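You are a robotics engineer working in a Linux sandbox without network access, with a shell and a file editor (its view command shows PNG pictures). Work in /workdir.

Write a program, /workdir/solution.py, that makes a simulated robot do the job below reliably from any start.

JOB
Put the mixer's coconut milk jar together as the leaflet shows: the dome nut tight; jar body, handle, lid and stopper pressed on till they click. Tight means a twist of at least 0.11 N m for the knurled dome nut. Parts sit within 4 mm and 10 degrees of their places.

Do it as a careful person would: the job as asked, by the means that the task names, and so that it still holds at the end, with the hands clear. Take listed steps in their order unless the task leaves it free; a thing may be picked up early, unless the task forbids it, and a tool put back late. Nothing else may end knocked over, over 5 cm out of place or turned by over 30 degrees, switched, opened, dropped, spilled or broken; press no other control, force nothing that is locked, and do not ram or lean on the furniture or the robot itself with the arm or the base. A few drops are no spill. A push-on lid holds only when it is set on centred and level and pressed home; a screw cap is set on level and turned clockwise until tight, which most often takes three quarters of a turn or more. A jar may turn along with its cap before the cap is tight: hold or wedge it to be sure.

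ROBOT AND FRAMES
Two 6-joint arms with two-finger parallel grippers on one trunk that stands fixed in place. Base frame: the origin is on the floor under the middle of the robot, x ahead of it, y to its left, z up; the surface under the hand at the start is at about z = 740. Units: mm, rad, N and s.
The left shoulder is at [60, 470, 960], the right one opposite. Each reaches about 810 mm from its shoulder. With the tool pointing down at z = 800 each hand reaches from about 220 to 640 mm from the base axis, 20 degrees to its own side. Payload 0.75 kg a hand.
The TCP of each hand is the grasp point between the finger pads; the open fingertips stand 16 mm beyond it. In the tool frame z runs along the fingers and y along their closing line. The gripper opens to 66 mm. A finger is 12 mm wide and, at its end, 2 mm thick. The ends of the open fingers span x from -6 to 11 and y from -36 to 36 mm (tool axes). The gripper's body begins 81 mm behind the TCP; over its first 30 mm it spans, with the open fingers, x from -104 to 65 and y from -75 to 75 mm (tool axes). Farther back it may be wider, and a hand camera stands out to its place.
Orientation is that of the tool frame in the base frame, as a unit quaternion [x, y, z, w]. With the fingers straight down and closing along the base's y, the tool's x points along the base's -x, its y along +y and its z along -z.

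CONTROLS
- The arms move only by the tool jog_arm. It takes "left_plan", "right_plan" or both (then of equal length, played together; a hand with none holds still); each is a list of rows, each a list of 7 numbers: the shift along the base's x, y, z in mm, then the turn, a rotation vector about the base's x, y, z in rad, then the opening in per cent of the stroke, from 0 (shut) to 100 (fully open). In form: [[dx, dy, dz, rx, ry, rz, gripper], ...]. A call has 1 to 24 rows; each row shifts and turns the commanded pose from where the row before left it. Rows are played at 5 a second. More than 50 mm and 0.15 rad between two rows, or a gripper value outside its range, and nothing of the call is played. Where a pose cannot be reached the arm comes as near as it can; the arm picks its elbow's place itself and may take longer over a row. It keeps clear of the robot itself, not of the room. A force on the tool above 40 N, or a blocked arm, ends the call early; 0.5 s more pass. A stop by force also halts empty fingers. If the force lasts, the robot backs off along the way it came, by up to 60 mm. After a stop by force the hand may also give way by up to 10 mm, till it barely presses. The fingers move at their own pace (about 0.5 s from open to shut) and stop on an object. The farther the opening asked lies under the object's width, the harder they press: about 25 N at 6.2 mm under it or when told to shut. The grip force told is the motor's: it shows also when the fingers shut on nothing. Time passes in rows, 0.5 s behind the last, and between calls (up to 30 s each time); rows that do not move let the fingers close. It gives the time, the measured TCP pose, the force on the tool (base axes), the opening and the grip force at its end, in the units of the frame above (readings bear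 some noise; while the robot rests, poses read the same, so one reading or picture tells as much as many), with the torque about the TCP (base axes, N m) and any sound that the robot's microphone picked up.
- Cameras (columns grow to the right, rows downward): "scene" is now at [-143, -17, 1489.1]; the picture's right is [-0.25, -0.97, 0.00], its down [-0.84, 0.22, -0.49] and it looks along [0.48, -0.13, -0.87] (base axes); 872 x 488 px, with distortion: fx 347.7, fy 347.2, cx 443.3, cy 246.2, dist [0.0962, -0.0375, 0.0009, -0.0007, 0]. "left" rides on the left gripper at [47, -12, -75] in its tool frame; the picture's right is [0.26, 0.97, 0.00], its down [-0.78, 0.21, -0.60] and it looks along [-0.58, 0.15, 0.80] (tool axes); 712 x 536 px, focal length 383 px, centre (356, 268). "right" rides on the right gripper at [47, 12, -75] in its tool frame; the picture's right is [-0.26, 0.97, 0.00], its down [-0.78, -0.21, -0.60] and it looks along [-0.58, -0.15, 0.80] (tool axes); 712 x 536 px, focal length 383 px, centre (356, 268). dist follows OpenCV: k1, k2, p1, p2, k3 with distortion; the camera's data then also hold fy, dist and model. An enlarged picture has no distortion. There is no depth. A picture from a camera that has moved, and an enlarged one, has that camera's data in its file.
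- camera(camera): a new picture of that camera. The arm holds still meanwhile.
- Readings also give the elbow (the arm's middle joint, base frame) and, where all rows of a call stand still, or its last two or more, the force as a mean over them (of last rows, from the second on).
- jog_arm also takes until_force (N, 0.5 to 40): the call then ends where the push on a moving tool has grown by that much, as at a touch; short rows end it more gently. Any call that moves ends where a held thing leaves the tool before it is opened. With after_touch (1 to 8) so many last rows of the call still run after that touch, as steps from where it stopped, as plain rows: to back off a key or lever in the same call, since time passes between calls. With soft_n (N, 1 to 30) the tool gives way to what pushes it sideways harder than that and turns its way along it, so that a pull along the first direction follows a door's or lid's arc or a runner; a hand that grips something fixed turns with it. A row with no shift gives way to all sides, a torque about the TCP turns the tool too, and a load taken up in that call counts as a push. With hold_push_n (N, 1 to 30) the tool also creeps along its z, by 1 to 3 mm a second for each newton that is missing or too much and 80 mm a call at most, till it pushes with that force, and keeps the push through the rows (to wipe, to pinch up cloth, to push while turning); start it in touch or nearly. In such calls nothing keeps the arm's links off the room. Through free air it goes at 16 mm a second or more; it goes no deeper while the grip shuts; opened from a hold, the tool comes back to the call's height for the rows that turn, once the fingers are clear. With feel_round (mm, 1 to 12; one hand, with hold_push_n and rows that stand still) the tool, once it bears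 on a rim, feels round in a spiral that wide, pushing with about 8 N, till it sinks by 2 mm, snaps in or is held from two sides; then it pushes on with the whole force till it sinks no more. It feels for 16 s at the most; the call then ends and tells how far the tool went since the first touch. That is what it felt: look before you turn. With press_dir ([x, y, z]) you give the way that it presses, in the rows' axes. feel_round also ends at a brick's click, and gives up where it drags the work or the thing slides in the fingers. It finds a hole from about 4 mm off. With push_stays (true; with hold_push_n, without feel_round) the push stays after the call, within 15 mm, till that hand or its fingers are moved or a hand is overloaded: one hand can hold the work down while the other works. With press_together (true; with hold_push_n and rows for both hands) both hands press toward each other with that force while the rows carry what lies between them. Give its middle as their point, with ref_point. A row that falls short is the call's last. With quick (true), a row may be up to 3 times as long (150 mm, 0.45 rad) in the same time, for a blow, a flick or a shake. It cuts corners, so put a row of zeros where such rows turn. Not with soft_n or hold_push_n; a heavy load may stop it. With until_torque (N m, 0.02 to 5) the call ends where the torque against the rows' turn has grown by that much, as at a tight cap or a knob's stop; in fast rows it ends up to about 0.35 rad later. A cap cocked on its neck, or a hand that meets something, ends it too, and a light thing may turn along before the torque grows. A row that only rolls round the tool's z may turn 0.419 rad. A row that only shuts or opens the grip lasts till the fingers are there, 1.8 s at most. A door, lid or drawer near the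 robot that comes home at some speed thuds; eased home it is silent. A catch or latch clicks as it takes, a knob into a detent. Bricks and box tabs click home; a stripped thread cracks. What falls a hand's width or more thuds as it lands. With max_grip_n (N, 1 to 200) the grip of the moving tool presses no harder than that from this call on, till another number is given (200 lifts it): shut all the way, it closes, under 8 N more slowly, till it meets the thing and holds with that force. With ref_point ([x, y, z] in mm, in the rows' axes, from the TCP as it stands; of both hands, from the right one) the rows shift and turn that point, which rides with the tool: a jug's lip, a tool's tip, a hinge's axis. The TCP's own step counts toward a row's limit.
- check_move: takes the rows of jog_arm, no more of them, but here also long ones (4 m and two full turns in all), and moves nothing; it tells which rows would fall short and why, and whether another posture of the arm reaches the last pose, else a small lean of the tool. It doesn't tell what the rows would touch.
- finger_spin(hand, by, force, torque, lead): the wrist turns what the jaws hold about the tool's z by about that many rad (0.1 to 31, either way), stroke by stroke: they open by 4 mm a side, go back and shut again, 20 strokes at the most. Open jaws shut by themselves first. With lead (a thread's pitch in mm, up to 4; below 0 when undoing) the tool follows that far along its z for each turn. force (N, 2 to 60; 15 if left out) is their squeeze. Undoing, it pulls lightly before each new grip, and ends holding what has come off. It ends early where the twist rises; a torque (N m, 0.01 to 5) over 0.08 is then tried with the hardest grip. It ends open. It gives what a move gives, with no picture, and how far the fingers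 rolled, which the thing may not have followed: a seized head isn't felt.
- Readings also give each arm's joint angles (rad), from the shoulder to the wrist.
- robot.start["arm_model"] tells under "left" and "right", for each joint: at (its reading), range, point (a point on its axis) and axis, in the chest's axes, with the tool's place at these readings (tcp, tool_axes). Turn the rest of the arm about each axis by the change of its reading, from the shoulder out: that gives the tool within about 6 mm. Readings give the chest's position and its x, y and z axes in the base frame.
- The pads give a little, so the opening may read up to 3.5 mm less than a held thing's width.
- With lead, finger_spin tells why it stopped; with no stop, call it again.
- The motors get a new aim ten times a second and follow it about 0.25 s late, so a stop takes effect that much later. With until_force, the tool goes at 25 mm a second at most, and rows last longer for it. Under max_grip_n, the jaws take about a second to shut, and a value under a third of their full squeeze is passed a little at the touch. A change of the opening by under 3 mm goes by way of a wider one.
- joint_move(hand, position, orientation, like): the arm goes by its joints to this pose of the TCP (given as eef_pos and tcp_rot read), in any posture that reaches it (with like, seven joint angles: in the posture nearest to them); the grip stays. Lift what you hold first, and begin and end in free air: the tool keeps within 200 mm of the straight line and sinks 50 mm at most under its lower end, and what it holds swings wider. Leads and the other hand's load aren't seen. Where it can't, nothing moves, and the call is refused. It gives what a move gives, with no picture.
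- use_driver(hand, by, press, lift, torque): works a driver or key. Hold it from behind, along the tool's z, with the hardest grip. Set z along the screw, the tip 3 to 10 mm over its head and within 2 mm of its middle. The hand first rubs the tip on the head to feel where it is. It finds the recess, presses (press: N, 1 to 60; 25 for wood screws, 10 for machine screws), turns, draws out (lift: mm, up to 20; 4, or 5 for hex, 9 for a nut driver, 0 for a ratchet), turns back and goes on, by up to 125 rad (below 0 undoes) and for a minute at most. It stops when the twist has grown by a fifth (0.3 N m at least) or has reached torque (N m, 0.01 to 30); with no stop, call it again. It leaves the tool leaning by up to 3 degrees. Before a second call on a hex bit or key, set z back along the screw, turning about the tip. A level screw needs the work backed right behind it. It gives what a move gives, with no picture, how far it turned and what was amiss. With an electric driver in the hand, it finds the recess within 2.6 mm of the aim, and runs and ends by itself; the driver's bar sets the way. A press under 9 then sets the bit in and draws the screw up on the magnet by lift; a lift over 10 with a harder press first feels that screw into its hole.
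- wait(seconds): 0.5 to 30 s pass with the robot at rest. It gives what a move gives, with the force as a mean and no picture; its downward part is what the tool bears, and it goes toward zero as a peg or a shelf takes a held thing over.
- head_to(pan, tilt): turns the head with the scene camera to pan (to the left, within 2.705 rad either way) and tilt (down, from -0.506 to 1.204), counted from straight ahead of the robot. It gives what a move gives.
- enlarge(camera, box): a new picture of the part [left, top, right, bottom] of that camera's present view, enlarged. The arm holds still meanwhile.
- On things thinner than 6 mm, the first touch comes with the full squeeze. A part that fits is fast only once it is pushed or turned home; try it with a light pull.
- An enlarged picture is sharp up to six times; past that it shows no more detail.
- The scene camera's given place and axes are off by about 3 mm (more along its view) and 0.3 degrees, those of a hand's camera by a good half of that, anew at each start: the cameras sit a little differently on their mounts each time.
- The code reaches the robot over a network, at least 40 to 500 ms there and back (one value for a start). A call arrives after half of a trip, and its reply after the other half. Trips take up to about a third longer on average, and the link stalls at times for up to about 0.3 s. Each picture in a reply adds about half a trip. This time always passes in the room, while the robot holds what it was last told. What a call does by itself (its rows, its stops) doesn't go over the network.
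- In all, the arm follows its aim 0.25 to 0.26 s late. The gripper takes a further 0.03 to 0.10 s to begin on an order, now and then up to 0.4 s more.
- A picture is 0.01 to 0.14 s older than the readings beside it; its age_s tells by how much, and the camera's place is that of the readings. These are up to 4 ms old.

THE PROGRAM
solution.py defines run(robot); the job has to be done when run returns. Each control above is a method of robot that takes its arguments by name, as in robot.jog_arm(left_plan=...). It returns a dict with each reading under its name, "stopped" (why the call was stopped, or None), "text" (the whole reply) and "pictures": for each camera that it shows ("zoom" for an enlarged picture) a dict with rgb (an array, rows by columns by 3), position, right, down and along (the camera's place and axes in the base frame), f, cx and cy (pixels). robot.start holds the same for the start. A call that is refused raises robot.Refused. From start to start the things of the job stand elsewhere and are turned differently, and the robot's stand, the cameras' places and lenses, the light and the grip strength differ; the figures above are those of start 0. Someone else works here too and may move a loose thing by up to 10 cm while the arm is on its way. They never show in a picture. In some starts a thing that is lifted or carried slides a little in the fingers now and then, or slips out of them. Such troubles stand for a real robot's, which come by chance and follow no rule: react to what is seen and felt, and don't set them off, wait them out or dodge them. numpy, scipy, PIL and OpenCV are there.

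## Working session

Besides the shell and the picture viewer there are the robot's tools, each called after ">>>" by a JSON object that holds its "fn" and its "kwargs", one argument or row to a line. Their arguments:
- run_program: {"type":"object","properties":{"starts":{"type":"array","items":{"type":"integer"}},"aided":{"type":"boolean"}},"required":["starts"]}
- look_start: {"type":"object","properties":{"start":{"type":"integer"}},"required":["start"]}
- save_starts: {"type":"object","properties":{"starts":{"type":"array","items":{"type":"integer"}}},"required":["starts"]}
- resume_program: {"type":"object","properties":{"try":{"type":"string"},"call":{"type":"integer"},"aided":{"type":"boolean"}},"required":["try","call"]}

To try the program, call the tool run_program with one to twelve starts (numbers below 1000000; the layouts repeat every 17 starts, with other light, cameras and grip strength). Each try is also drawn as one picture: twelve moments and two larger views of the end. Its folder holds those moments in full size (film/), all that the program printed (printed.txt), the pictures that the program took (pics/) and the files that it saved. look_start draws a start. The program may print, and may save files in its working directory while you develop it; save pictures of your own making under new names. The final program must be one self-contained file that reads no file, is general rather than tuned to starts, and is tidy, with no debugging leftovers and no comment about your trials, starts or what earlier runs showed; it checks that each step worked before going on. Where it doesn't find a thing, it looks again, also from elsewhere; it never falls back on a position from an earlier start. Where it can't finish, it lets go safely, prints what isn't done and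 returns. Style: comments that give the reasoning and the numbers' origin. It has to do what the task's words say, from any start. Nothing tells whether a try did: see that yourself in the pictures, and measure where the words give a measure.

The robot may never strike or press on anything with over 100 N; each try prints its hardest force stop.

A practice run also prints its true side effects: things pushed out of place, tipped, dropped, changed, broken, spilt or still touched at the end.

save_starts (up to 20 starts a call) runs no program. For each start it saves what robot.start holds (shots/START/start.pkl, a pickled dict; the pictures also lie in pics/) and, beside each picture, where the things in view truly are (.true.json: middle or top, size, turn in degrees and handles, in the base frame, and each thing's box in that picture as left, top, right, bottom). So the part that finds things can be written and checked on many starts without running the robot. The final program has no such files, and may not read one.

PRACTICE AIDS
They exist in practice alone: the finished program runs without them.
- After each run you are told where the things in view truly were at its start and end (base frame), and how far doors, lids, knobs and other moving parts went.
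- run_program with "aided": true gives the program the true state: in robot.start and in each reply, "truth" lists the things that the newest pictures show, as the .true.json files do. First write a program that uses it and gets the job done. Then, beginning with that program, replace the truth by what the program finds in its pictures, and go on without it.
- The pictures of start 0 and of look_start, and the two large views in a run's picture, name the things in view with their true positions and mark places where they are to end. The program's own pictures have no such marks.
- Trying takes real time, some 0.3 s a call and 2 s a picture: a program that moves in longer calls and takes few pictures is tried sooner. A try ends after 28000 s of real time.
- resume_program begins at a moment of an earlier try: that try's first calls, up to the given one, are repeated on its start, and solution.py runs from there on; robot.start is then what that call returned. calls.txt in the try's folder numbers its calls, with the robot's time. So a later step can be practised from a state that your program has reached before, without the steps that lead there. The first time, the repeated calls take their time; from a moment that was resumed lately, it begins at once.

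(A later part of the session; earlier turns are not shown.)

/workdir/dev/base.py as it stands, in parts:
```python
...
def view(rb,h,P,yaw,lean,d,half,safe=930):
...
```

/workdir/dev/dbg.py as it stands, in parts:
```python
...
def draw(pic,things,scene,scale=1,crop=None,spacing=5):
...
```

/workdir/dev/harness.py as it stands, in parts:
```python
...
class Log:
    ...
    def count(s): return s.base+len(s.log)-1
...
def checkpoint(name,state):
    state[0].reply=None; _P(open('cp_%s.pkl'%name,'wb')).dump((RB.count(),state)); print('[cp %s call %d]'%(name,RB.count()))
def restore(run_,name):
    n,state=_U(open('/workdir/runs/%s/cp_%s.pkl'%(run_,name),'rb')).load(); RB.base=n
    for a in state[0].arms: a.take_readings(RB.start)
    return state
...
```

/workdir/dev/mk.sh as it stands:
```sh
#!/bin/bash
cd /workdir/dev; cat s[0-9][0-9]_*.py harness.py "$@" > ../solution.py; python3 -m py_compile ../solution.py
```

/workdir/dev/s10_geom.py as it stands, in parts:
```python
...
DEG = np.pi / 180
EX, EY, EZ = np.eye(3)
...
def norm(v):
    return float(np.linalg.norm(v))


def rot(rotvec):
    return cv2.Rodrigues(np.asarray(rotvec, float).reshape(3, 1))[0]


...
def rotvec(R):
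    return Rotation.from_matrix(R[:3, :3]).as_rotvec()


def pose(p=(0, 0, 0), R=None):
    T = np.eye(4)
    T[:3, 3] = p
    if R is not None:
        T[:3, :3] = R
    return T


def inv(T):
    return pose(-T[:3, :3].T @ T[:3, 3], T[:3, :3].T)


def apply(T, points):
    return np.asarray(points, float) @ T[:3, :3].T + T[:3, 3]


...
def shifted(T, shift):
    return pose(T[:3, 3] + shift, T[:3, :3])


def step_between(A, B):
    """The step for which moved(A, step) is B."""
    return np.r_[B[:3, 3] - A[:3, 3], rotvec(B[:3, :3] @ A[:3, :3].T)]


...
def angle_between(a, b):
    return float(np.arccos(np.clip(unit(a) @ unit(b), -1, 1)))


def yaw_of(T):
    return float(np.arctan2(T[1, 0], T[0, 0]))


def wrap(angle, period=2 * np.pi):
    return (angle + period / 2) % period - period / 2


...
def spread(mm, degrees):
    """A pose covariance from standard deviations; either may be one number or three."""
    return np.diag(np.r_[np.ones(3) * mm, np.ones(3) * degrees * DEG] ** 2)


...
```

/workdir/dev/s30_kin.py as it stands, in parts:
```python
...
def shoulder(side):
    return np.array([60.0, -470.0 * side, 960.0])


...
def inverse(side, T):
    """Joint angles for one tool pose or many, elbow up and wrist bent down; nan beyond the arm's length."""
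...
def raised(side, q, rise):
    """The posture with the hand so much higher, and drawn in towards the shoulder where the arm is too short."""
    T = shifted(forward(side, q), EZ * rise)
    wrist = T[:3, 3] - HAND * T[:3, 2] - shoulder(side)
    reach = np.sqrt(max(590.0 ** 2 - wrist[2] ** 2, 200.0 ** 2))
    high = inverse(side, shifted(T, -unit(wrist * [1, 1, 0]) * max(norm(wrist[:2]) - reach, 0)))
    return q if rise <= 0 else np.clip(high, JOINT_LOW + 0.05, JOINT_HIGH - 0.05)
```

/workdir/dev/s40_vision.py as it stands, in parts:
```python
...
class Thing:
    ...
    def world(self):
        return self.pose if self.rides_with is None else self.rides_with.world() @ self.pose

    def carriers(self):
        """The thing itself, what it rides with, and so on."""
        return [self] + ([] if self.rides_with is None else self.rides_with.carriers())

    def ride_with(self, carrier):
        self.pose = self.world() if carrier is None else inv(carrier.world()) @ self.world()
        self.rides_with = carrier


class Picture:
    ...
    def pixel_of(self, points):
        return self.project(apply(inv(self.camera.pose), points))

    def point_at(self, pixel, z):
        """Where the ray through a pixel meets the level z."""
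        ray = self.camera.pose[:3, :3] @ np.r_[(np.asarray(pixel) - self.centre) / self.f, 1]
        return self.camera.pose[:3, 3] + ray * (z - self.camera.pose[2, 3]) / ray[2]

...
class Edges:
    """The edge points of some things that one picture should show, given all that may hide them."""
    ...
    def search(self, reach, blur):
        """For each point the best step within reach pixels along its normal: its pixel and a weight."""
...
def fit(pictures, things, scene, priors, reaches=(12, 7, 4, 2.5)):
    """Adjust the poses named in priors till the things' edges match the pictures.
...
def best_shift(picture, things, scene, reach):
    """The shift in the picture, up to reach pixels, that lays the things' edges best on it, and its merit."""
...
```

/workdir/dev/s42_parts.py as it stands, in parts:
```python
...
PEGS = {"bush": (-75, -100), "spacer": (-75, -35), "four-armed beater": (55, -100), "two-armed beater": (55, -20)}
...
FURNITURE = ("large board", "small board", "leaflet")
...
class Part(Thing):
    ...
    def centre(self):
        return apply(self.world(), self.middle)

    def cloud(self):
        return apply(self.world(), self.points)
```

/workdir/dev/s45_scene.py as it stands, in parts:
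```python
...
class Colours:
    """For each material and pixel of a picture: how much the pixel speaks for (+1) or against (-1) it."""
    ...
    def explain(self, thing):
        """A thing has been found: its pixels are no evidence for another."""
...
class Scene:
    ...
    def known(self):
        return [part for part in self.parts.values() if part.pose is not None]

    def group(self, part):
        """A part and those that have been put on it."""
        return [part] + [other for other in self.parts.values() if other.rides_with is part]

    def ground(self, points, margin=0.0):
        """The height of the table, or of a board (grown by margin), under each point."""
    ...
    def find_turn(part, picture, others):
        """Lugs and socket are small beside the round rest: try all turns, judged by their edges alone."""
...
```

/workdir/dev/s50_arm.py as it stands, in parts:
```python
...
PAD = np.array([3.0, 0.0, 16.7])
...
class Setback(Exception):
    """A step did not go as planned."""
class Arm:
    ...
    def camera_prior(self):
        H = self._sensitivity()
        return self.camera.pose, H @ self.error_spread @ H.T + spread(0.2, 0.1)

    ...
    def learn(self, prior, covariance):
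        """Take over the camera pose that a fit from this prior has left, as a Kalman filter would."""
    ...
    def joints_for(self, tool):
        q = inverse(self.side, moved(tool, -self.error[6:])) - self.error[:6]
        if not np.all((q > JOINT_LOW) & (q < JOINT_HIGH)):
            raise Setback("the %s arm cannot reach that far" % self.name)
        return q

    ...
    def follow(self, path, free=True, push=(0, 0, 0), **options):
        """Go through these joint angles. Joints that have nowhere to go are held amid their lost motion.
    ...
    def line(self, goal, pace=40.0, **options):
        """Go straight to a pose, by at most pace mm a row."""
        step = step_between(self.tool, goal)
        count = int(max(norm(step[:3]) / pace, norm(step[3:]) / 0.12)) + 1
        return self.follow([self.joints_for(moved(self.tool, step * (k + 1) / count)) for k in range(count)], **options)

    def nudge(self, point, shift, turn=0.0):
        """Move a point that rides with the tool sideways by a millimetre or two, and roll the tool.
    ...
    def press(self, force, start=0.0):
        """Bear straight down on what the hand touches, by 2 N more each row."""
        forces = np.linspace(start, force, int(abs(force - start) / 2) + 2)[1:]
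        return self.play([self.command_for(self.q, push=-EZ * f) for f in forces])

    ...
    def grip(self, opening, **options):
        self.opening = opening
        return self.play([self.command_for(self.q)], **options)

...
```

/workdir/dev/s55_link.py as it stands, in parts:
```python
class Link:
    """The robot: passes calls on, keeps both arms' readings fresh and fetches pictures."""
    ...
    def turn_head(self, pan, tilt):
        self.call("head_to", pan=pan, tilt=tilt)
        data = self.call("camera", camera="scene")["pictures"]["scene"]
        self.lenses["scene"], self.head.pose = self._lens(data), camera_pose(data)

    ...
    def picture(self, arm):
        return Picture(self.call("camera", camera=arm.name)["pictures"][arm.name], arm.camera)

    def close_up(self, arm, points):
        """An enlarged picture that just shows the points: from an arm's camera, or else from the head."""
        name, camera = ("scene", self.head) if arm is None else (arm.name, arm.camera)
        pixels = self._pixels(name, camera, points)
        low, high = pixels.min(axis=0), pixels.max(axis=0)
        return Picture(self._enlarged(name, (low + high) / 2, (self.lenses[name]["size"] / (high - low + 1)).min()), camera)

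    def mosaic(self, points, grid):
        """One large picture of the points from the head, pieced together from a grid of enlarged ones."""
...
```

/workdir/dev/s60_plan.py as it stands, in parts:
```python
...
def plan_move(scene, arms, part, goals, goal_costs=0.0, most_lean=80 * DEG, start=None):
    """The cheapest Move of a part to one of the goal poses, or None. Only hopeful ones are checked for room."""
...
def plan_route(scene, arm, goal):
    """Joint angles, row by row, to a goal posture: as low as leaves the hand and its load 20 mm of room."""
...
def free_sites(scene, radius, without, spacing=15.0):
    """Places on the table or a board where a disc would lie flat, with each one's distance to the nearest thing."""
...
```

```bash
cd /workdir/dev && cat > s70_work.py <<'E'
# ---------------------------------------------------------------------------
# Handling: look, take, carry, set down.
# ---------------------------------------------------------------------------
TOOL_DOWN = np.diag([-1.0, 1.0, -1.0])
# A thing whose edges agree with a picture by less than this share is not there.
SEEN = 0.35


class Handler:
    def __init__(self, robot):
        self.link, self.scene = Link(robot), Scene()
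        self.arms = self.link.arms

    def look(self, arm, close=None, seek=None, within=14.0):
        """Fit the hand's pose and all things in view to its camera's picture; tells how well each agrees.

        close is a part to take an enlarged picture of as well, seek one that may be off by up to within mm.
        """
        scene, camera = self.scene, arm.camera
        pictures = [self.link.picture(arm)]
        if close is not None:
            pictures.append(self.link.close_up(arm, close.centre() + 1.15 * (close.cloud() - close.centre())))
        wide, prior = pictures[0], arm.camera_prior()
        things, hiding = scene.known(), scene.known() + arm.fingers
        variances = np.diag(prior[1])
        doubt = 2.2 * wide.f * np.sqrt(variances[3:].max() + variances[:3].max() / 200 ** 2)
        if doubt > 14:
            shift, _ = best_shift(wide, [t for t in things if camera not in t.carriers()], hiding, min(doubt, 60))
            camera.pose = camera.pose @ pose(R=rot(np.array([shift[1], -shift[0], 0]) / wide.f))
        counts = np.bincount(Edges(wide, things, hiding).owner, minlength=len(things))
        things = [thing for thing, count in zip(things, counts) if count > 3 or thing is seek]
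        priors = {c: (c.pose, c.spread) for thing in things for c in thing.carriers() if isinstance(c, Part)}
        priors[camera] = prior
        shares, spreads = fit([wide], things, hiding, priors, (30, 20, 12, 7, 4, 3) if doubt > 14 else (14, 8, 4, 3))
        if seek is not None:
            middle = seek.centre()
            shift, _ = best_shift(wide, scene.group(seek), hiding, within * wide.f / norm(middle - camera.pose[:3, 3]))
            found = shifted(seek.world(), wide.point_at(wide.pixel_of(middle) + shift, middle[2]) - middle)
            seek.pose = seek.pose @ inv(seek.world()) @ found
            priors[seek] = (seek.pose, seek.spread)
        if seek is not None or close is not None:
            shares, spreads = fit(pictures, things, hiding, priors, (8, 5, 3))
        arm.learn(prior, spreads[camera])
        self.pictures = pictures
        return shares

    def park(self, arm):
        """Take a hand out of the other's way and out of the head camera's view."""
        goal = inverse(arm.side, pose([250, -490 * arm.side - 30, 1060], TOOL_DOWN))
        if np.abs(arm.q - goal)[:3].max() > 0.1:
            arm.follow(plan_route(self.scene, arm, goal))

    def travel(self, arm, goal):
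        for other in self.arms:
            if other is not arm:
                self.park(other)
        if not arm.follow(plan_route(self.scene, arm, goal)):
            raise Setback("the %s arm was stopped on its way" % arm.name)

    @staticmethod
    def aim(arm, goal, point, tolerance):
        """Bring a point of the tool frame to within tolerance mm of its place, seen from above."""
        for _ in range(4):
            here = apply(arm.tool, point)
            miss, step = apply(goal, point) - here, step_between(arm.tool, goal)
            if norm(miss[:2]) > 3.5 or abs(miss[2]) > 2.5 or norm(step[3:5]) > 2.5 * DEG:
                arm.line(goal)
            elif norm(miss[:2]) > tolerance or abs(step[5]) > 1.5 * DEG:
                arm.nudge(here, miss, step[5])
            else:
                break

    def take(self, move):
        arm, part = move.arm, move.part

        def above(height):
            return shifted(part.world() @ move.grip, EZ * height)

        arm.opening = move.opening
        self.travel(arm, raised(arm.side, arm.joints_for(above(0)), 90))
        self.look(arm, close=part, seek=part)
        arm.line(above(30))
        self.look(arm)
        self.aim(arm, above(30), PAD, 1.5)
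        arm.line(above(0), pace=12)
        self.look(arm)
        self.aim(arm, above(0), PAD, 0.8)
        arm.grip(0)
        if abs(arm.width - move.width) > 4:
            raise Setback("the fingers missed the " + part.name)
        part.ride_with(arm.camera)
        part.spread, arm.held = spread(1.5, 3), part
        arm.line(shifted(arm.tool, EZ * move.lift), pace=15)
        self.look(arm, close=part)

    @staticmethod
    def tool_for(arm, goal):
        """The tool pose that puts the held part at the goal pose."""
        return goal @ inv(arm.held.world()) @ arm.tool

    def let_go(self, arm, opening, rise):
        arm.follow([arm.q], free=False)
        arm.held = None
        arm.grip(opening)
        arm.line(shifted(arm.tool, EZ * rise), pace=20)
E
cat > x1.py <<'E'
NSHOT=[0]; WATCH=['foot']
_look=Handler.look
def look_(self,arm,close=None,seek=None,**k):
    before=arm.tool; P={p:p.world() for p in self.scene.known()}; rel={p:p.pose for p in P}
    sh=_look(self,arm,close,seek,**k); NSHOT[0]+=1; allt=self.scene.known()+arm.fingers
    cv2.imwrite('look%03d.jpg'%NSHOT[0],np.hstack([draw(p,allt,allt) for p in self.pictures])); self.pictures=None
    W=[p for p in sh if p in (close,seek,arm.held) or p.name in WATCH]
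    d=lambda s:'%.1fmm %.1fd'%(norm(s[:3]),norm(s[3:])/DEG)
    print(' look',NSHOT[0],'#%d'%RB.count(),'tool',d(step_between(before,arm.tool)),'|',' | '.join('%s %.2f/%d %s'%(p.name[:8],*sh[p],d(step_between(rel[p],p.pose))) for p in W))
    return sh
Handler.look=look_
def rep(arm,tag=''):
    r=arm.link.reply
    t=r['text']; snd=[l.split('; the commanded')[0] for l in t.split('\n') if not any(l.startswith(k) for k in ('left_','right_','clock','chest','head','left joints allow','right joints allow'))]
    print(tag,'#%d'%RB.count(),'tool',arm.tool[:3,3].round(1),'F',arm.force,'w %.1f'%arm.width,snd or '')
def truth(*names):
    t=RB.last.get('truth'); t=t['things'] if isinstance(t,dict) else t
    if t: print('  TRUE',' | '.join('%s %s y%s t%s'%(x['name'][-8:],x['centre'],x['yaw'],x['tilt']) for x in t if any(n in x['name'] for n in names) and 'board' not in x['name']))
def rel(sc,part): 
    T=inv(sc['foot'].world())@part.world(); print('  rel',part.name,T[:3,3].round(1),'tilt',(T[:2,2]*57.3).round(1),'yaw %.1f'%(wrap(yaw_of(T),min(part.period,np.pi/2) or 1e-6)/DEG))
def show(m):
    if m is None: print('NO MOVE'); return
    a,b=m.part.world()@m.grip,m.goal@m.grip
    print('MOVE',m.part.name,m.arm.name,'cost %.1f'%m.cost,'lean %.0f %.0f'%tuple(angle_between(T[:3,2],-EZ)/DEG for T in(a,b)),'q',inverse(m.arm.side,a),inverse(m.arm.side,b),'lift %.0f drop %.0f'%(m.lift,m.drop),'goal',m.goal[:3,3].round())
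def survey(H):
    L,sc=H.link,H.scene
    for a in L.arms: H.park(a)
    L.turn_head(-0.13,0.85)
    p=L.mosaic(np.array([(x,y,z) for x in(200,730) for y in(-700,460) for z in (740,860)]),(3,2))
    C=Colours(p)
    for n in ['leaflet','large board','small board','foot','lid','gasket','sleeve','body','handle','stopper','nut']:
        part=sc[n]; sh=sc.search(part,C,sc.known())
        if part.pose is None: print(n,'none'); continue
        if n in('foot','body'): sc.find_turn(part,p,[o for o in sc.known() if o is not part])
        C.explain(part)
        if n=='small board':
            for m,at in PEGS.items(): sc[m].pose=part.pose@pose([*at,19]); C.explain(sc[m])
    for part in sc.known():
        part.spread=spread(3,4)
        if angle_between(part.pose[:3,2],EZ)<4*DEG:
            part.pose=pose(part.pose[:3,3],rot(EZ*yaw_of(part.pose)))
            part.pose[2,3]=sc.ground(part.pose[:3,3])+7*(part.name in PEGS) if part.name not in FURNITURE else 740
            part.spread=spread((3,3,.1),(.05,.05,2 if part.name in FURNITURE else 6))
    cv2.imwrite('mosaic.png',draw(p,sc.known(),sc.known()))
def yaws(T,n): return [T@pose(R=rot(EZ*2*np.pi*k/n)) for k in range(n)]
def stage(H,arm,goal,h,tol=None,see=True,pace=12):
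    "goal: function giving the goal pose"
    part=arm.held; T=lambda: H.tool_for(arm,shifted(goal(),EZ*h))
    arm.line(T(),pace=pace,free=tol is not None); rep(arm,'h%d'%h)
    if see: H.look(arm)
    if tol: H.aim(arm,T(),apply(inv(arm.tool),part.world()[:3,3]),tol)
    if part.name!='foot': rel(H.scene,part)
    truth(part.name,'foot')
def carry(H,m):
    show(m); H.take(m); arm=m.arm; print('  in hand',step_between(inv(m.grip),inv(arm.tool)@m.part.world())*[1,1,1,57.3,57.3,57.3]); truth(m.part.name)
    H.travel(arm,arm.joints_for(H.tool_for(arm,shifted(m.goal,EZ*m.drop)))); H.look(arm)
def seated(H,part,T):
    part.rides_with=None; part.pose=T; part.ride_with(H.scene['foot']); part.spread=spread(1,2)
E
cat > e16.py <<'E'
def main(rb):
    H=Handler(rb); survey(H); sc=H.scene; foot=sc['foot']; checkpoint('survey',(H.link,H))
    S,spare=free_sites(sc,66,[foot]); d=lambda s: np.linalg.norm((S-shoulder(s))[:,:2],axis=1)
    k=np.argmin(d(-1)+5*np.maximum(d(1)-540,0)+2*np.maximum(25-spare,0)); print(S[k],d(1)[k],d(-1)[k],spare[k])
    t=time.time(); m=plan_move(sc,H.arms,foot,yaws(pose(S[k]),24)); print('plan %.1f'%(time.time()-t)); carry(H,m); arm=m.arm
    stage(H,arm,lambda:m.goal,-2,see=False,pace=6)
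    foot.rides_with=None; foot.pose=m.goal; foot.spread=spread((3,3,.1),(.05,.05,6)); H.let_go(arm,m.release,50); H.look(arm); truth('foot')
    part=sc['gasket']; m=plan_move(sc,H.arms,part,yaws(foot.pose@pose([0,0,44]),24)); carry(H,m); arm=m.arm
    G=inv(foot.pose)@m.goal@pose([0,0,-44]); goal=lambda: foot.pose@G
    stage(H,arm,goal,52,.6); stage(H,arm,goal,41,pace=3)
    seated(H,part,goal()@pose([0,0,30])); H.let_go(arm,m.release,60); H.look(arm,close=part); rel(sc,part); truth('gasket','foot')
    checkpoint('gasket',(H.link,H))
E
sed -i 's/_P(open(.cp_%s.pkl.%name,.wb.)).dump/_P(open("cp_%s.pkl"%name,"wb")).dump/' harness.py; ./mk.sh x1.py e16.py
```

```text
(no output)
```

>>> {"fn": "run_program", "kwargs": {
  "starts": [25],
  "aided": true
}}

```text
start 25: the program ran to its end; ended at 102 s after 63 calls; force stops 0; side effects: none; picture: runs/027_start25/film.png
truly, at the start (base frame, mm): jar foot middle [372.0, -122.0, 779.0], turned 171.0 degrees; black seal bush middle [321.0, -266.0, 763.0], turned -89.0 degrees; four-armed beater middle [324.0, -396.0, 763.0], turned -89.0 degrees; brass spacer middle [386.0, -265.0, 763.0], turned -89.0 degrees; two-armed beater middle [404.0, -395.0, 763.0], turned -89.0 degrees; red gasket middle [564.0, -287.0, 756.0], turned 166.0 degrees; filter sleeve middle [590.0, 282.0, 796.0], turned -92.0 degrees; knurled dome nut middle [550.0, -171.0, 750.0], turned -98.0 degrees; jar body middle [563.0, 150.0, 804.0], turned -16.0 degrees; jar handle middle [575.0, -65.0, 751.0], turned -76.0 degrees; milk jar lid middle [371.0, 224.0, 767.0], turned -93.0 degrees; white stopper middle [363.0, -488.0, 756.0], turned 54.0 degrees; beater parts board middle [423.0, -339.0, 753.0], turned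 -89.0 degrees; jar parts board middle [443.0, 155.0, 788.0], turned -93.0 degrees
truly, at the end (base frame, mm): jar foot middle [305.0, -58.0, 779.0], turned 180.0 degrees; black seal bush middle [321.0, -266.0, 763.0], turned -89.0 degrees; four-armed beater middle [324.0, -396.0, 763.0], turned -89.0 degrees; brass spacer middle [386.0, -265.0, 763.0], turned -89.0 degrees; two-armed beater middle [404.0, -395.0, 763.0], turned -89.0 degrees; red gasket middle [304.0, -58.0, 774.0], turned -143.0 degrees; filter sleeve middle [590.0, 282.0, 796.0], turned -92.0 degrees; knurled dome nut middle [550.0, -171.0, 750.0], turned -98.0 degrees; jar body middle [563.0, 150.0, 804.0], turned -16.0 degrees; jar handle middle [575.0, -65.0, 751.0], turned -76.0 degrees; milk jar lid middle [371.0, 224.0, 767.0], turned -93.0 degrees; white stopper middle [363.0, -488.0, 756.0], turned 54.0 degrees; jar parts board middle [443.0, 155.0, 788.0], turned -93.0 degrees; beater parts board middle [423.0, -339.0, 753.0], turned -89.0 degrees; jar leaflet middle [778.0, -64.0, 873.0], turned -92.0 degrees
[cp survey call 12]
[301. -60. 740.] 475.5849030404561 582.2207485138262 85.30778518527254
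plan 0.1
MOVE foot right cost 0.0 lean 0 0 q [0.95 0.63 1.57 0.   0.94 0.05] [1.15 0.67 1.5  0.   0.97 0.1 ] lift 26 drop 26 goal [301. -60. 740.]
 look 1 #15 tool 4.5mm 3.5d | foot 0.58/638 1.4mm 0.4d
 look 2 #17 tool 1.2mm 0.2d | foot 0.62/296 1.3mm 0.7d
 look 3 #20 tool 0.1mm 0.0d | foot 0.60/250 0.1mm 0.3d
 look 4 #28 tool 0.1mm 0.1d | foot 0.65/471 1.3mm 0.9d
  in hand [ 2.17 -0.06 -0.51  0.92  0.55  0.69]
  TRUE jar foot [370.0, -122.0, 802.0] y170.0 t0
 look 5 #30 tool 0.6mm 0.1d | foot 0.29/218 0.8mm 1.8d
h-2 #31 tool [258.8 -31.5 795.3] F [-0.6  1.5 12.4] w 5.8 
  TRUE jar foot [300.0, -56.0, 779.0] y179.0 t0
 look 6 #35 tool 0.9mm 0.2d | foot 0.68/257 1.2mm 1.6d
  TRUE jar foot [300.0, -56.0, 779.0] y179.0 t0
MOVE gasket right cost 3.4 lean 0 0 q [ 0.26  0.87  1.17  0.    1.1  -0.02] [ 0.96  0.67  1.44 -0.    1.03 -0.32] lift 26 drop 26 goal [300. -59. 784.]
 look 7 #38 tool 2.9mm 0.7d | gasket 0.84/327 3.2mm 5.8d
 look 8 #40 tool 0.5mm 0.1d | 
 look 9 #42 tool 0.4mm 0.1d | 
 look 10 #48 tool 0.1mm 0.0d | gasket 0.91/207 0.5mm 1.5d
  in hand [-0.62 -0.43 -0.08  0.08  1.59  1.24]
  TRUE d gasket [566.0, -288.0, 785.0] y167.0 t0
 look 11 #50 tool 1.1mm 0.7d | foot 0.66/147 1.1mm 1.3d | gasket 0.93/101 0.1mm 0.5d
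h52 #51 tool [340.3 -69.3 811.2] F [-0.8 -0.9  2.2] w 6.8 
 look 12 #52 tool 0.6mm 0.1d | foot 0.57/117 0.4mm 0.1d | gasket 0.92/101 0.2mm 0.7d
  rel gasket [-0.   1.2 49.8] tilt [-0.2  0.2] yaw -0.0
  TRUE jar foot [300.0, -56.0, 779.0] y179.0 t0 | d gasket [298.0, -56.0, 795.0] y-144.0 t0
h41 #57 tool [341.4 -66.8 802.7] F [-3.1 -3.3  3.5] w 6.8 
 look 13 #58 tool 0.4mm 0.1d | foot 0.68/106 0.4mm 0.0d | gasket 0.92/101 0.6mm 0.8d
  rel gasket [ 0.9  1.1 43.8] tilt [-0.6 -0.4] yaw -0.0
  TRUE jar foot [300.0, -56.0, 779.0] y179.0 t0 | d gasket [298.0, -55.0, 789.0] y-144.0 t1
 look 14 #63 tool 1.4mm 0.2d | foot 0.50/425 4.2mm 0.1d | gasket 0.82/315 0.3mm 1.6d
  rel gasket [-0.2  1.2 29.8] tilt [0.9 1.1] yaw -0.0
  TRUE jar foot [305.0, -58.0, 779.0] y180.0 t0 | d gasket [304.0, -58.0, 774.0] y-143.0 t0
[cp gasket call 63]
```

```bash
cd /workdir/dev && cat > e17.py <<'E'
def pushes(H,arm,top,step=4):
    f0=0
    for f in range(step,top+1,step):
        ok=arm.press(f,f0); f0=f; rep(arm,'press%d'%f)
        if 'click' in arm.link.reply['text'] or not ok: return True
def main(rb):
    L,H=restore('027_start25','gasket'); sc=H.scene; foot=sc['foot']
    part=sc['sleeve']; print(part.centre(),part.pose[:3,2]); m=plan_move(sc,H.arms,part,yaws(foot.pose@pose([0,0,30.8]),24)); carry(H,m); arm=m.arm
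    G=inv(foot.pose)@m.goal@pose([0,0,-30.8]); goal=lambda: foot.pose@G
    stage(H,arm,goal,72,1.5); stage(H,arm,goal,46,.7); stage(H,arm,goal,28,pace=4)
    seated(H,part,goal()@pose([0,0,30.8])); H.let_go(arm,m.release,60); H.look(arm,close=part); rel(sc,part); truth('sleeve','foot')
    checkpoint('sleeve',(H.link,H))
    part=sc['body']; print(part.centre(),yaw_of(part.pose)/DEG); m=plan_move(sc,H.arms,part,yaws(foot.pose@pose([0,0,38]),4)); carry(H,m); arm=m.arm
    G=inv(foot.pose)@m.goal@pose([0,0,-38]); goal=lambda: foot.pose@G
    stage(H,arm,goal,138,1.5); stage(H,arm,goal,54,.7); stage(H,arm,goal,38,pace=4)
    pushes(H,arm,28); H.look(arm); rel(sc,part); truth('body','foot')
    seated(H,part,goal()@pose([0,0,38])); H.let_go(arm,m.release,60); H.look(arm,close=part); rel(sc,part); truth('body','foot')
    checkpoint('body',(H.link,H))
E
./mk.sh x1.py e17.py
```

```text
(no output)
```

>>> {"fn": "resume_program", "kwargs": {
  "try": "027_start25",
  "call": 63,
  "aided": true
}}

```text
start 25: the program ran to its end; ended at 187 s after 65 calls; force stops 0; side effects: none; picture: runs/028_start25/film.png
truly, at the start (base frame, mm): jar foot middle [372.0, -122.0, 779.0], turned 171.0 degrees; black seal bush middle [321.0, -266.0, 763.0], turned -89.0 degrees; four-armed beater middle [324.0, -396.0, 763.0], turned -89.0 degrees; brass spacer middle [386.0, -265.0, 763.0], turned -89.0 degrees; two-armed beater middle [404.0, -395.0, 763.0], turned -89.0 degrees; red gasket middle [564.0, -287.0, 756.0], turned 166.0 degrees; filter sleeve middle [590.0, 282.0, 796.0], turned -92.0 degrees; knurled dome nut middle [550.0, -171.0, 750.0], turned -98.0 degrees; jar body middle [563.0, 150.0, 804.0], turned -16.0 degrees; jar handle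 middle [575.0, -65.0, 751.0], turned -76.0 degrees; milk jar lid middle [371.0, 224.0, 767.0], turned -93.0 degrees; white stopper middle [363.0, -488.0, 756.0], turned 54.0 degrees; beater parts board middle [423.0, -339.0, 753.0], turned -89.0 degrees; jar parts board middle [443.0, 155.0, 788.0], turned -93.0 degrees
truly, at the end (base frame, mm): jar foot middle [307.0, -55.0, 779.0], turned 179.0 degrees; black seal bush middle [321.0, -266.0, 763.0], turned -89.0 degrees; four-armed beater middle [324.0, -396.0, 763.0], turned -89.0 degrees; brass spacer middle [386.0, -265.0, 763.0], turned -89.0 degrees; two-armed beater middle [404.0, -395.0, 763.0], turned -89.0 degrees; red gasket middle [306.0, -55.0, 774.0], turned -142.0 degrees; filter sleeve middle [306.0, -54.0, 819.0], turned -76.0 degrees; knurled dome nut middle [550.0, -171.0, 750.0], turned -98.0 degrees; jar body middle [306.0, -65.0, 831.0], turned -96.0 degrees; jar handle middle [575.0, -65.0, 751.0], turned -76.0 degrees; milk jar lid middle [371.0, 224.0, 767.0], turned -93.0 degrees; white stopper middle [363.0, -488.0, 756.0], turned 54.0 degrees; jar parts board middle [443.0, 155.0, 788.0], turned -93.0 degrees; beater parts board middle [423.0, -339.0, 753.0], turned -89.0 degrees
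6 0.9] yaw -0.0
  TRUE jar foot [308.0, -58.0, 779.0] y178.0 t0 | r sleeve [307.0, -58.0, 819.0] y-77.0 t0
[cp sleeve call 94]
[560.35 146.21 804.5 ] -17.203931673435154
MOVE body left cost 0.3 lean 7 7 q [ 0.7   0.74  1.12 -0.11  1.2  -0.62] [ 1.15  0.59  1.3  -0.01  1.12 -1.52] lift 26 drop 105 goal [305. -62. 778.]
 look 10 #97 tool 1.0mm 0.2d | foot 1.00/5 0.7mm 0.9d | body 0.76/241 1.2mm 3.3d
 look 11 #99 tool 1.0mm 0.2d | 
 look 12 #102 tool 0.4mm 0.1d | 
 look 13 #106 tool 0.1mm 0.0d | body 0.56/165 1.3mm 1.1d
  in hand [ 0.02 -1.97  0.11  0.05  0.84  0.35]
  TRUE jar body [560.0, 151.0, 826.0] y-14.0 t1
 look 14 #108 tool 0.3mm 0.1d | foot 0.89/48 0.5mm 1.5d | body 0.52/70 0.5mm 0.4d
h138 #109 tool [277.9 -11.5 982.4] F [ 1.4 -0.9  0.7] w 4.1 
 look 15 #110 tool 0.1mm 0.0d | foot 0.90/49 0.1mm 0.2d | body 0.52/72 0.4mm 0.7d
  rel body [  0.6  -0.7 137.8] tilt [-0.1 -0.6] yaw -0.9
  TRUE jar foot [308.0, -58.0, 779.0] y178.0 t0 | jar body [308.0, -68.0, 930.0] y-98.0 t1
h54 #111 tool [276.7 -11.2 898.8] F [ 0.7 -0.7  1.6] w 4.1 
 look 16 #112 tool 0.4mm 0.1d | foot 0.71/84 0.9mm 0.1d | body 0.33/62 0.3mm 0.6d
  rel body [ 0.2  0.5 53.3] tilt [ 0.2 -0.7] yaw -0.4
  TRUE jar foot [308.0, -58.0, 779.0] y178.0 t0 | jar body [307.0, -68.0, 846.0] y-97.0 t1
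h38 #114 tool [275.7 -14.  883.4] F [ 0.7 -0.4  2.4] w 4.1 
 look 17 #115 tool 0.4mm 0.0d | foot 0.90/80 0.4mm 0.1d | body 0.34/63 0.2mm 0.2d
  rel body [-1.4 -0.5 40.1] tilt [ 0.1 -0.2] yaw -0.4
  TRUE jar foot [308.0, -58.0, 779.0] y178.0 t0 | jar body [307.0, -69.0, 832.0] y-97.0 t1
press4 #116 tool [274.5 -13.2 882.1] F [-0.2  3.9  3.9] w 4.1 ['heard: snap']
press8 #117 tool [274.5 -13.3 882. ] F [ 3.2 -4.1 12.6] w 4.1 
press12 #118 tool [274.2 -12.9 882. ] F [ 0.7 -1.7 13.2] w 4.1 
press16 #119 tool [273.8 -12.4 881.7] F [ 0.9  0.5 17.2] w 4.1 
press20 #120 tool [273.5 -12.  881.6] F [ 2.8 -2.  21.2] w 4.2 
press24 #121 tool [273.3 -11.7 881.8] F [ 4.5 -6.6 25.7] w 4.2 
press28 #122 tool [272.4 -10.6 881.5] F [ 2.9 -3.6 28.6] w 4.2 
 look 18 #123 tool 0.2mm 0.0d | foot 0.90/58 0.6mm 0.9d | body 0.48/41 0.3mm 0.5d
  rel body [ 3.3  3.5 36.6] tilt [-0.5 -1.5] yaw -0.1
  TRUE jar foot [308.0, -57.0, 780.0] y179.0 t2 | jar body [306.0, -66.0, 832.0] y-97.0 t2
 look 19 #128 tool 0.7mm 0.3d | foot 0.83/142 3.0mm 0.5d | body 0.65/196 0.7mm 0.3d
  rel body [-0.9 -0.1 37.9] tilt [0.1 0.2] yaw -0.5
  TRUE jar foot [307.0, -55.0, 779.0] y179.0 t0 | jar body [306.0, -65.0, 831.0] y-96.0 t0
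[cp body call 128]
```

```bash
cd /workdir/runs; cat 028_start25/printed.txt | head -40 | cut -c1-200
```

```text
[583.89 278.29 802.37] [0.04 0.1  0.99]
MOVE sleeve left cost 0.2 lean 6 0 q [0.24 0.81 1.03 0.11 1.33 0.35] [1.14 0.79 0.98 0.   1.37 1.66] lift 26 drop 29 goal [305. -61. 771.]
 look 1 #67 tool 5.5mm 3.2d | sleeve 0.77/450 3.1mm 7.9d
 look 2 #69 tool 0.5mm 0.1d | 
 look 3 #71 tool 0.5mm 0.1d | 
 look 4 #77 tool 0.2mm 0.1d | sleeve 0.59/416 1.3mm 3.5d
  in hand [-0.54  0.03 -2.08  0.31 -0.07 -3.49]
  TRUE r sleeve [593.0, 282.0, 822.0] y-89.0 t14
 look 5 #79 tool 3.4mm 0.3d | foot 0.56/98 1.4mm 0.8d | sleeve 0.61/198 0.1mm 0.6d
h72 #80 tool [291.6 -29.  909.7] F [-0.5 -0.3 -4. ] w 1.5 
 look 6 #81 tool 0.3mm 0.1d | foot 0.74/94 0.1mm 0.4d | sleeve 0.61/194 0.3mm 0.6d
  rel sleeve [-1.  -1.3 72.2] tilt [0.1 0.2] yaw -0.0
  TRUE jar foot [306.0, -57.0, 779.0] y180.0 t0 | r sleeve [308.0, -59.0, 860.0] y-75.0 t1
h46 #82 tool [291.8 -27.7 882.5] F [ 0.2 -1.   1.7] w 1.5 
 look 7 #83 tool 0.2mm 0.0d | foot 0.58/99 0.1mm 0.0d | sleeve 0.64/192 0.4mm 1.0d
  rel sleeve [ 1.8 -0.8 45.1] tilt [-0.4 -0.1] yaw -0.0
  TRUE jar foot [306.0, -57.0, 779.0] y180.0 t0 | r sleeve [307.0, -56.0, 833.0] y-77.0 t1
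h28 #88 tool [293.1 -28.1 867.7] F [ 0.6 -1.7  6.2] w 1.5 
 look 8 #89 tool 0.4mm 0.1d | foot 0.62/60 1.8mm 1.5d | sleeve 0.62/179 0.6mm 1.4d
  rel sleeve [ 0.2  0.9 30.2] tilt [ 0.1 -0.3] yaw 0.0
  TRUE jar foot [308.0, -58.0, 779.0] y178.0 t0 | r sleeve [308.0, -59.0, 819.0] y-77.0 t0
 look 9 #94 tool 0.3mm 0.3d | foot 0.58/164 0.4mm 0.3d | sleeve 0.62/380 0.6mm 1.1d
  rel sleeve [ 0.3 -0.9 30.7] tilt [0.6 0.9] yaw -0.0
  TRUE jar foot [308.0, -58.0, 779.0] y178.0 t0 | r sleeve [307.0, -58.0, 819.0] y-77.0 t0
[cp sleeve call 94]
[560.35 146.21 804.5 ] -17.203931673435154
MOVE body left cost 0.3 lean 7 7 q [ 0.7   0.74  1.12 -0.11  1.2  -0.62] [ 1.15  0.59  1.3  -0.01  1.12 -1.52] lift 26 drop 105 goal [305. -62. 778.]
 look 10 #97 tool 1.0mm 0.2d | foot 1.00/5 0.7mm 0.9d | body 0.76/241 1.2mm 3.3d
 look 11 #99 tool 1.0mm 0.2d | 
 look 12 #102 tool 0.4mm 0.1d | 
 look 13 #106 tool 0.1mm 0.0d | body 0.56/165 1.3mm 1.1d
  in hand [ 0.02 -1.97  0.11  0.05  0.84  0.35]
  TRUE jar body [560.0, 151.0, 826.0] y-14.0 t1
 look 14 #108 tool 0.3mm 0.1d | foot 0.89/48 0.5mm 1.5d | body 0.52/70 0.5mm 0.4d
h138 #109 tool [277.9 -11.5 982.4] F [ 1.4 -0.9  0.7] w 4.1 
 look 15 #110 tool 0.1mm 0.0d | foot 0.90/49 0.1mm 0.2d | body 0.52/72 0.4mm 0.7d
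  rel body [  0.6  -0.7 137.8] tilt [-0.1 -0.6] yaw -0.9
  TRUE jar foot [308.0, -58.0, 779.0] y178.0 t0 | jar body [308.0, -68.0, 930.0] y-98.0 t1
h54 #111 tool [276.7 -11.2 898.8] F [ 0.7 -0.7  1.6] w 4.1 
 look 16 #112 tool 0.4mm 0.1d | foot 0.71/84 0.9mm 0.1d | body 0.33/62 0.3mm 0.6d
```

```bash
cd /workdir/dev && cat > e18.py <<'E'
def pushes(H,arm,top,step=3):
    f0=0
    for f in range(step,top+1,step):
        ok=arm.press(f,f0); f0=f; rep(arm,'press%d'%f)
        if 'heard' in arm.link.reply['text'] or not ok: return True
def main(rb):
    L,H=restore('028_start25','body'); sc=H.scene; foot=sc['foot']; body=sc['body']; WATCH.append('body')
    part=sc['handle']; print(part.centre(),part.pose[:3,2]); goal=lambda: body.world()@pose([64.3,0,14.1]); t=time.time(); m=plan_move(sc,H.arms,part,[goal()]); print(time.time()-t,m.grip); carry(H,m); arm=m.arm
    H.look(arm,close=part)
    def st(h,tol=None,pace=12):
        T=lambda: H.tool_for(arm,shifted(goal(),EZ*h))
        arm.line(T(),pace=pace,free=tol is not None); rep(arm,'h%d'%h); H.look(arm)
        if tol: H.aim(arm,T(),apply(inv(arm.tool)@part.world(),[6,0,55]),tol)
        print('  peg',apply(inv(goal())@part.world(),[6,0,55])-[6,0,55],rotvec(inv(goal())@part.world())/DEG); truth('handle','body')
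    st(23,.5); st(10,pace=3); st(0,pace=3)
    pushes(H,arm,15); H.look(arm); truth('handle','body')
    seated(H,part,goal()); H.let_go(arm,m.release,60); H.look(arm,close=part); rel(sc,part); truth('handle','body')
    checkpoint('handle',(H.link,H))
E
./mk.sh x1.py e18.py
```

```text
(no output)
```

>>> {"fn": "resume_program", "kwargs": {
  "try": "028_start25",
  "call": 128,
  "aided": true
}}

```text
start 25: the program crashed; ended at 185 s after 0 calls; force stops 0; side effects: none; picture: runs/029_start25/film.png
truly, at the start (base frame, mm): jar foot middle [372.0, -122.0, 779.0], turned 171.0 degrees; black seal bush middle [321.0, -266.0, 763.0], turned -89.0 degrees; four-armed beater middle [324.0, -396.0, 763.0], turned -89.0 degrees; brass spacer middle [386.0, -265.0, 763.0], turned -89.0 degrees; two-armed beater middle [404.0, -395.0, 763.0], turned -89.0 degrees; red gasket middle [564.0, -287.0, 756.0], turned 166.0 degrees; filter sleeve middle [590.0, 282.0, 796.0], turned -92.0 degrees; knurled dome nut middle [550.0, -171.0, 750.0], turned -98.0 degrees; jar body middle [563.0, 150.0, 804.0], turned -16.0 degrees; jar handle middle [575.0, -65.0, 751.0], turned -76.0 degrees; milk jar lid middle [371.0, 224.0, 767.0], turned -93.0 degrees; white stopper middle [363.0, -488.0, 756.0], turned 54.0 degrees; beater parts board middle [423.0, -339.0, 753.0], turned -89.0 degrees; jar parts board middle [443.0, 155.0, 788.0], turned -93.0 degrees
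truly, at the end (base frame, mm): jar foot middle [307.0, -56.0, 779.0], turned 179.0 degrees; black seal bush middle [321.0, -266.0, 763.0], turned -89.0 degrees; four-armed beater middle [324.0, -396.0, 763.0], turned -89.0 degrees; brass spacer middle [386.0, -265.0, 763.0], turned -89.0 degrees; two-armed beater middle [404.0, -395.0, 763.0], turned -89.0 degrees; red gasket middle [307.0, -56.0, 774.0], turned -143.0 degrees; filter sleeve middle [306.0, -55.0, 819.0], turned -76.0 degrees; knurled dome nut middle [550.0, -171.0, 750.0], turned -98.0 degrees; jar body middle [306.0, -66.0, 831.0], turned -98.0 degrees; jar handle middle [575.0, -65.0, 751.0], turned -76.0 degrees; milk jar lid middle [371.0, 224.0, 767.0], turned -93.0 degrees; white stopper middle [363.0, -488.0, 756.0], turned 54.0 degrees; jar parts board middle [443.0, 155.0, 788.0], turned -93.0 degrees; beater parts board middle [423.0, -339.0, 753.0], turned -89.0 degrees
[572.03 -66.11 750.71] [-0.98 -0.21 -0.02]
Traceback (most recent call last):
  File "solution.py", line 1468, in run
    try: main(RB)
         ~~~~^^^^
  File "solution.py", line 1535, in main
    part=sc['handle']; print(part.centre(),part.pose[:3,2]); goal=lambda: body.world()@pose([64.3,0,14.1]); t=time.time(); m=plan_move(sc,H.arms,part,[goal()]); print(time.time()-t,m.grip); carry(H,m); arm=m.arm
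                                                                                                                                                                                     ^^^^^^
AttributeError: 'NoneType' object has no attribute 'grip'
```

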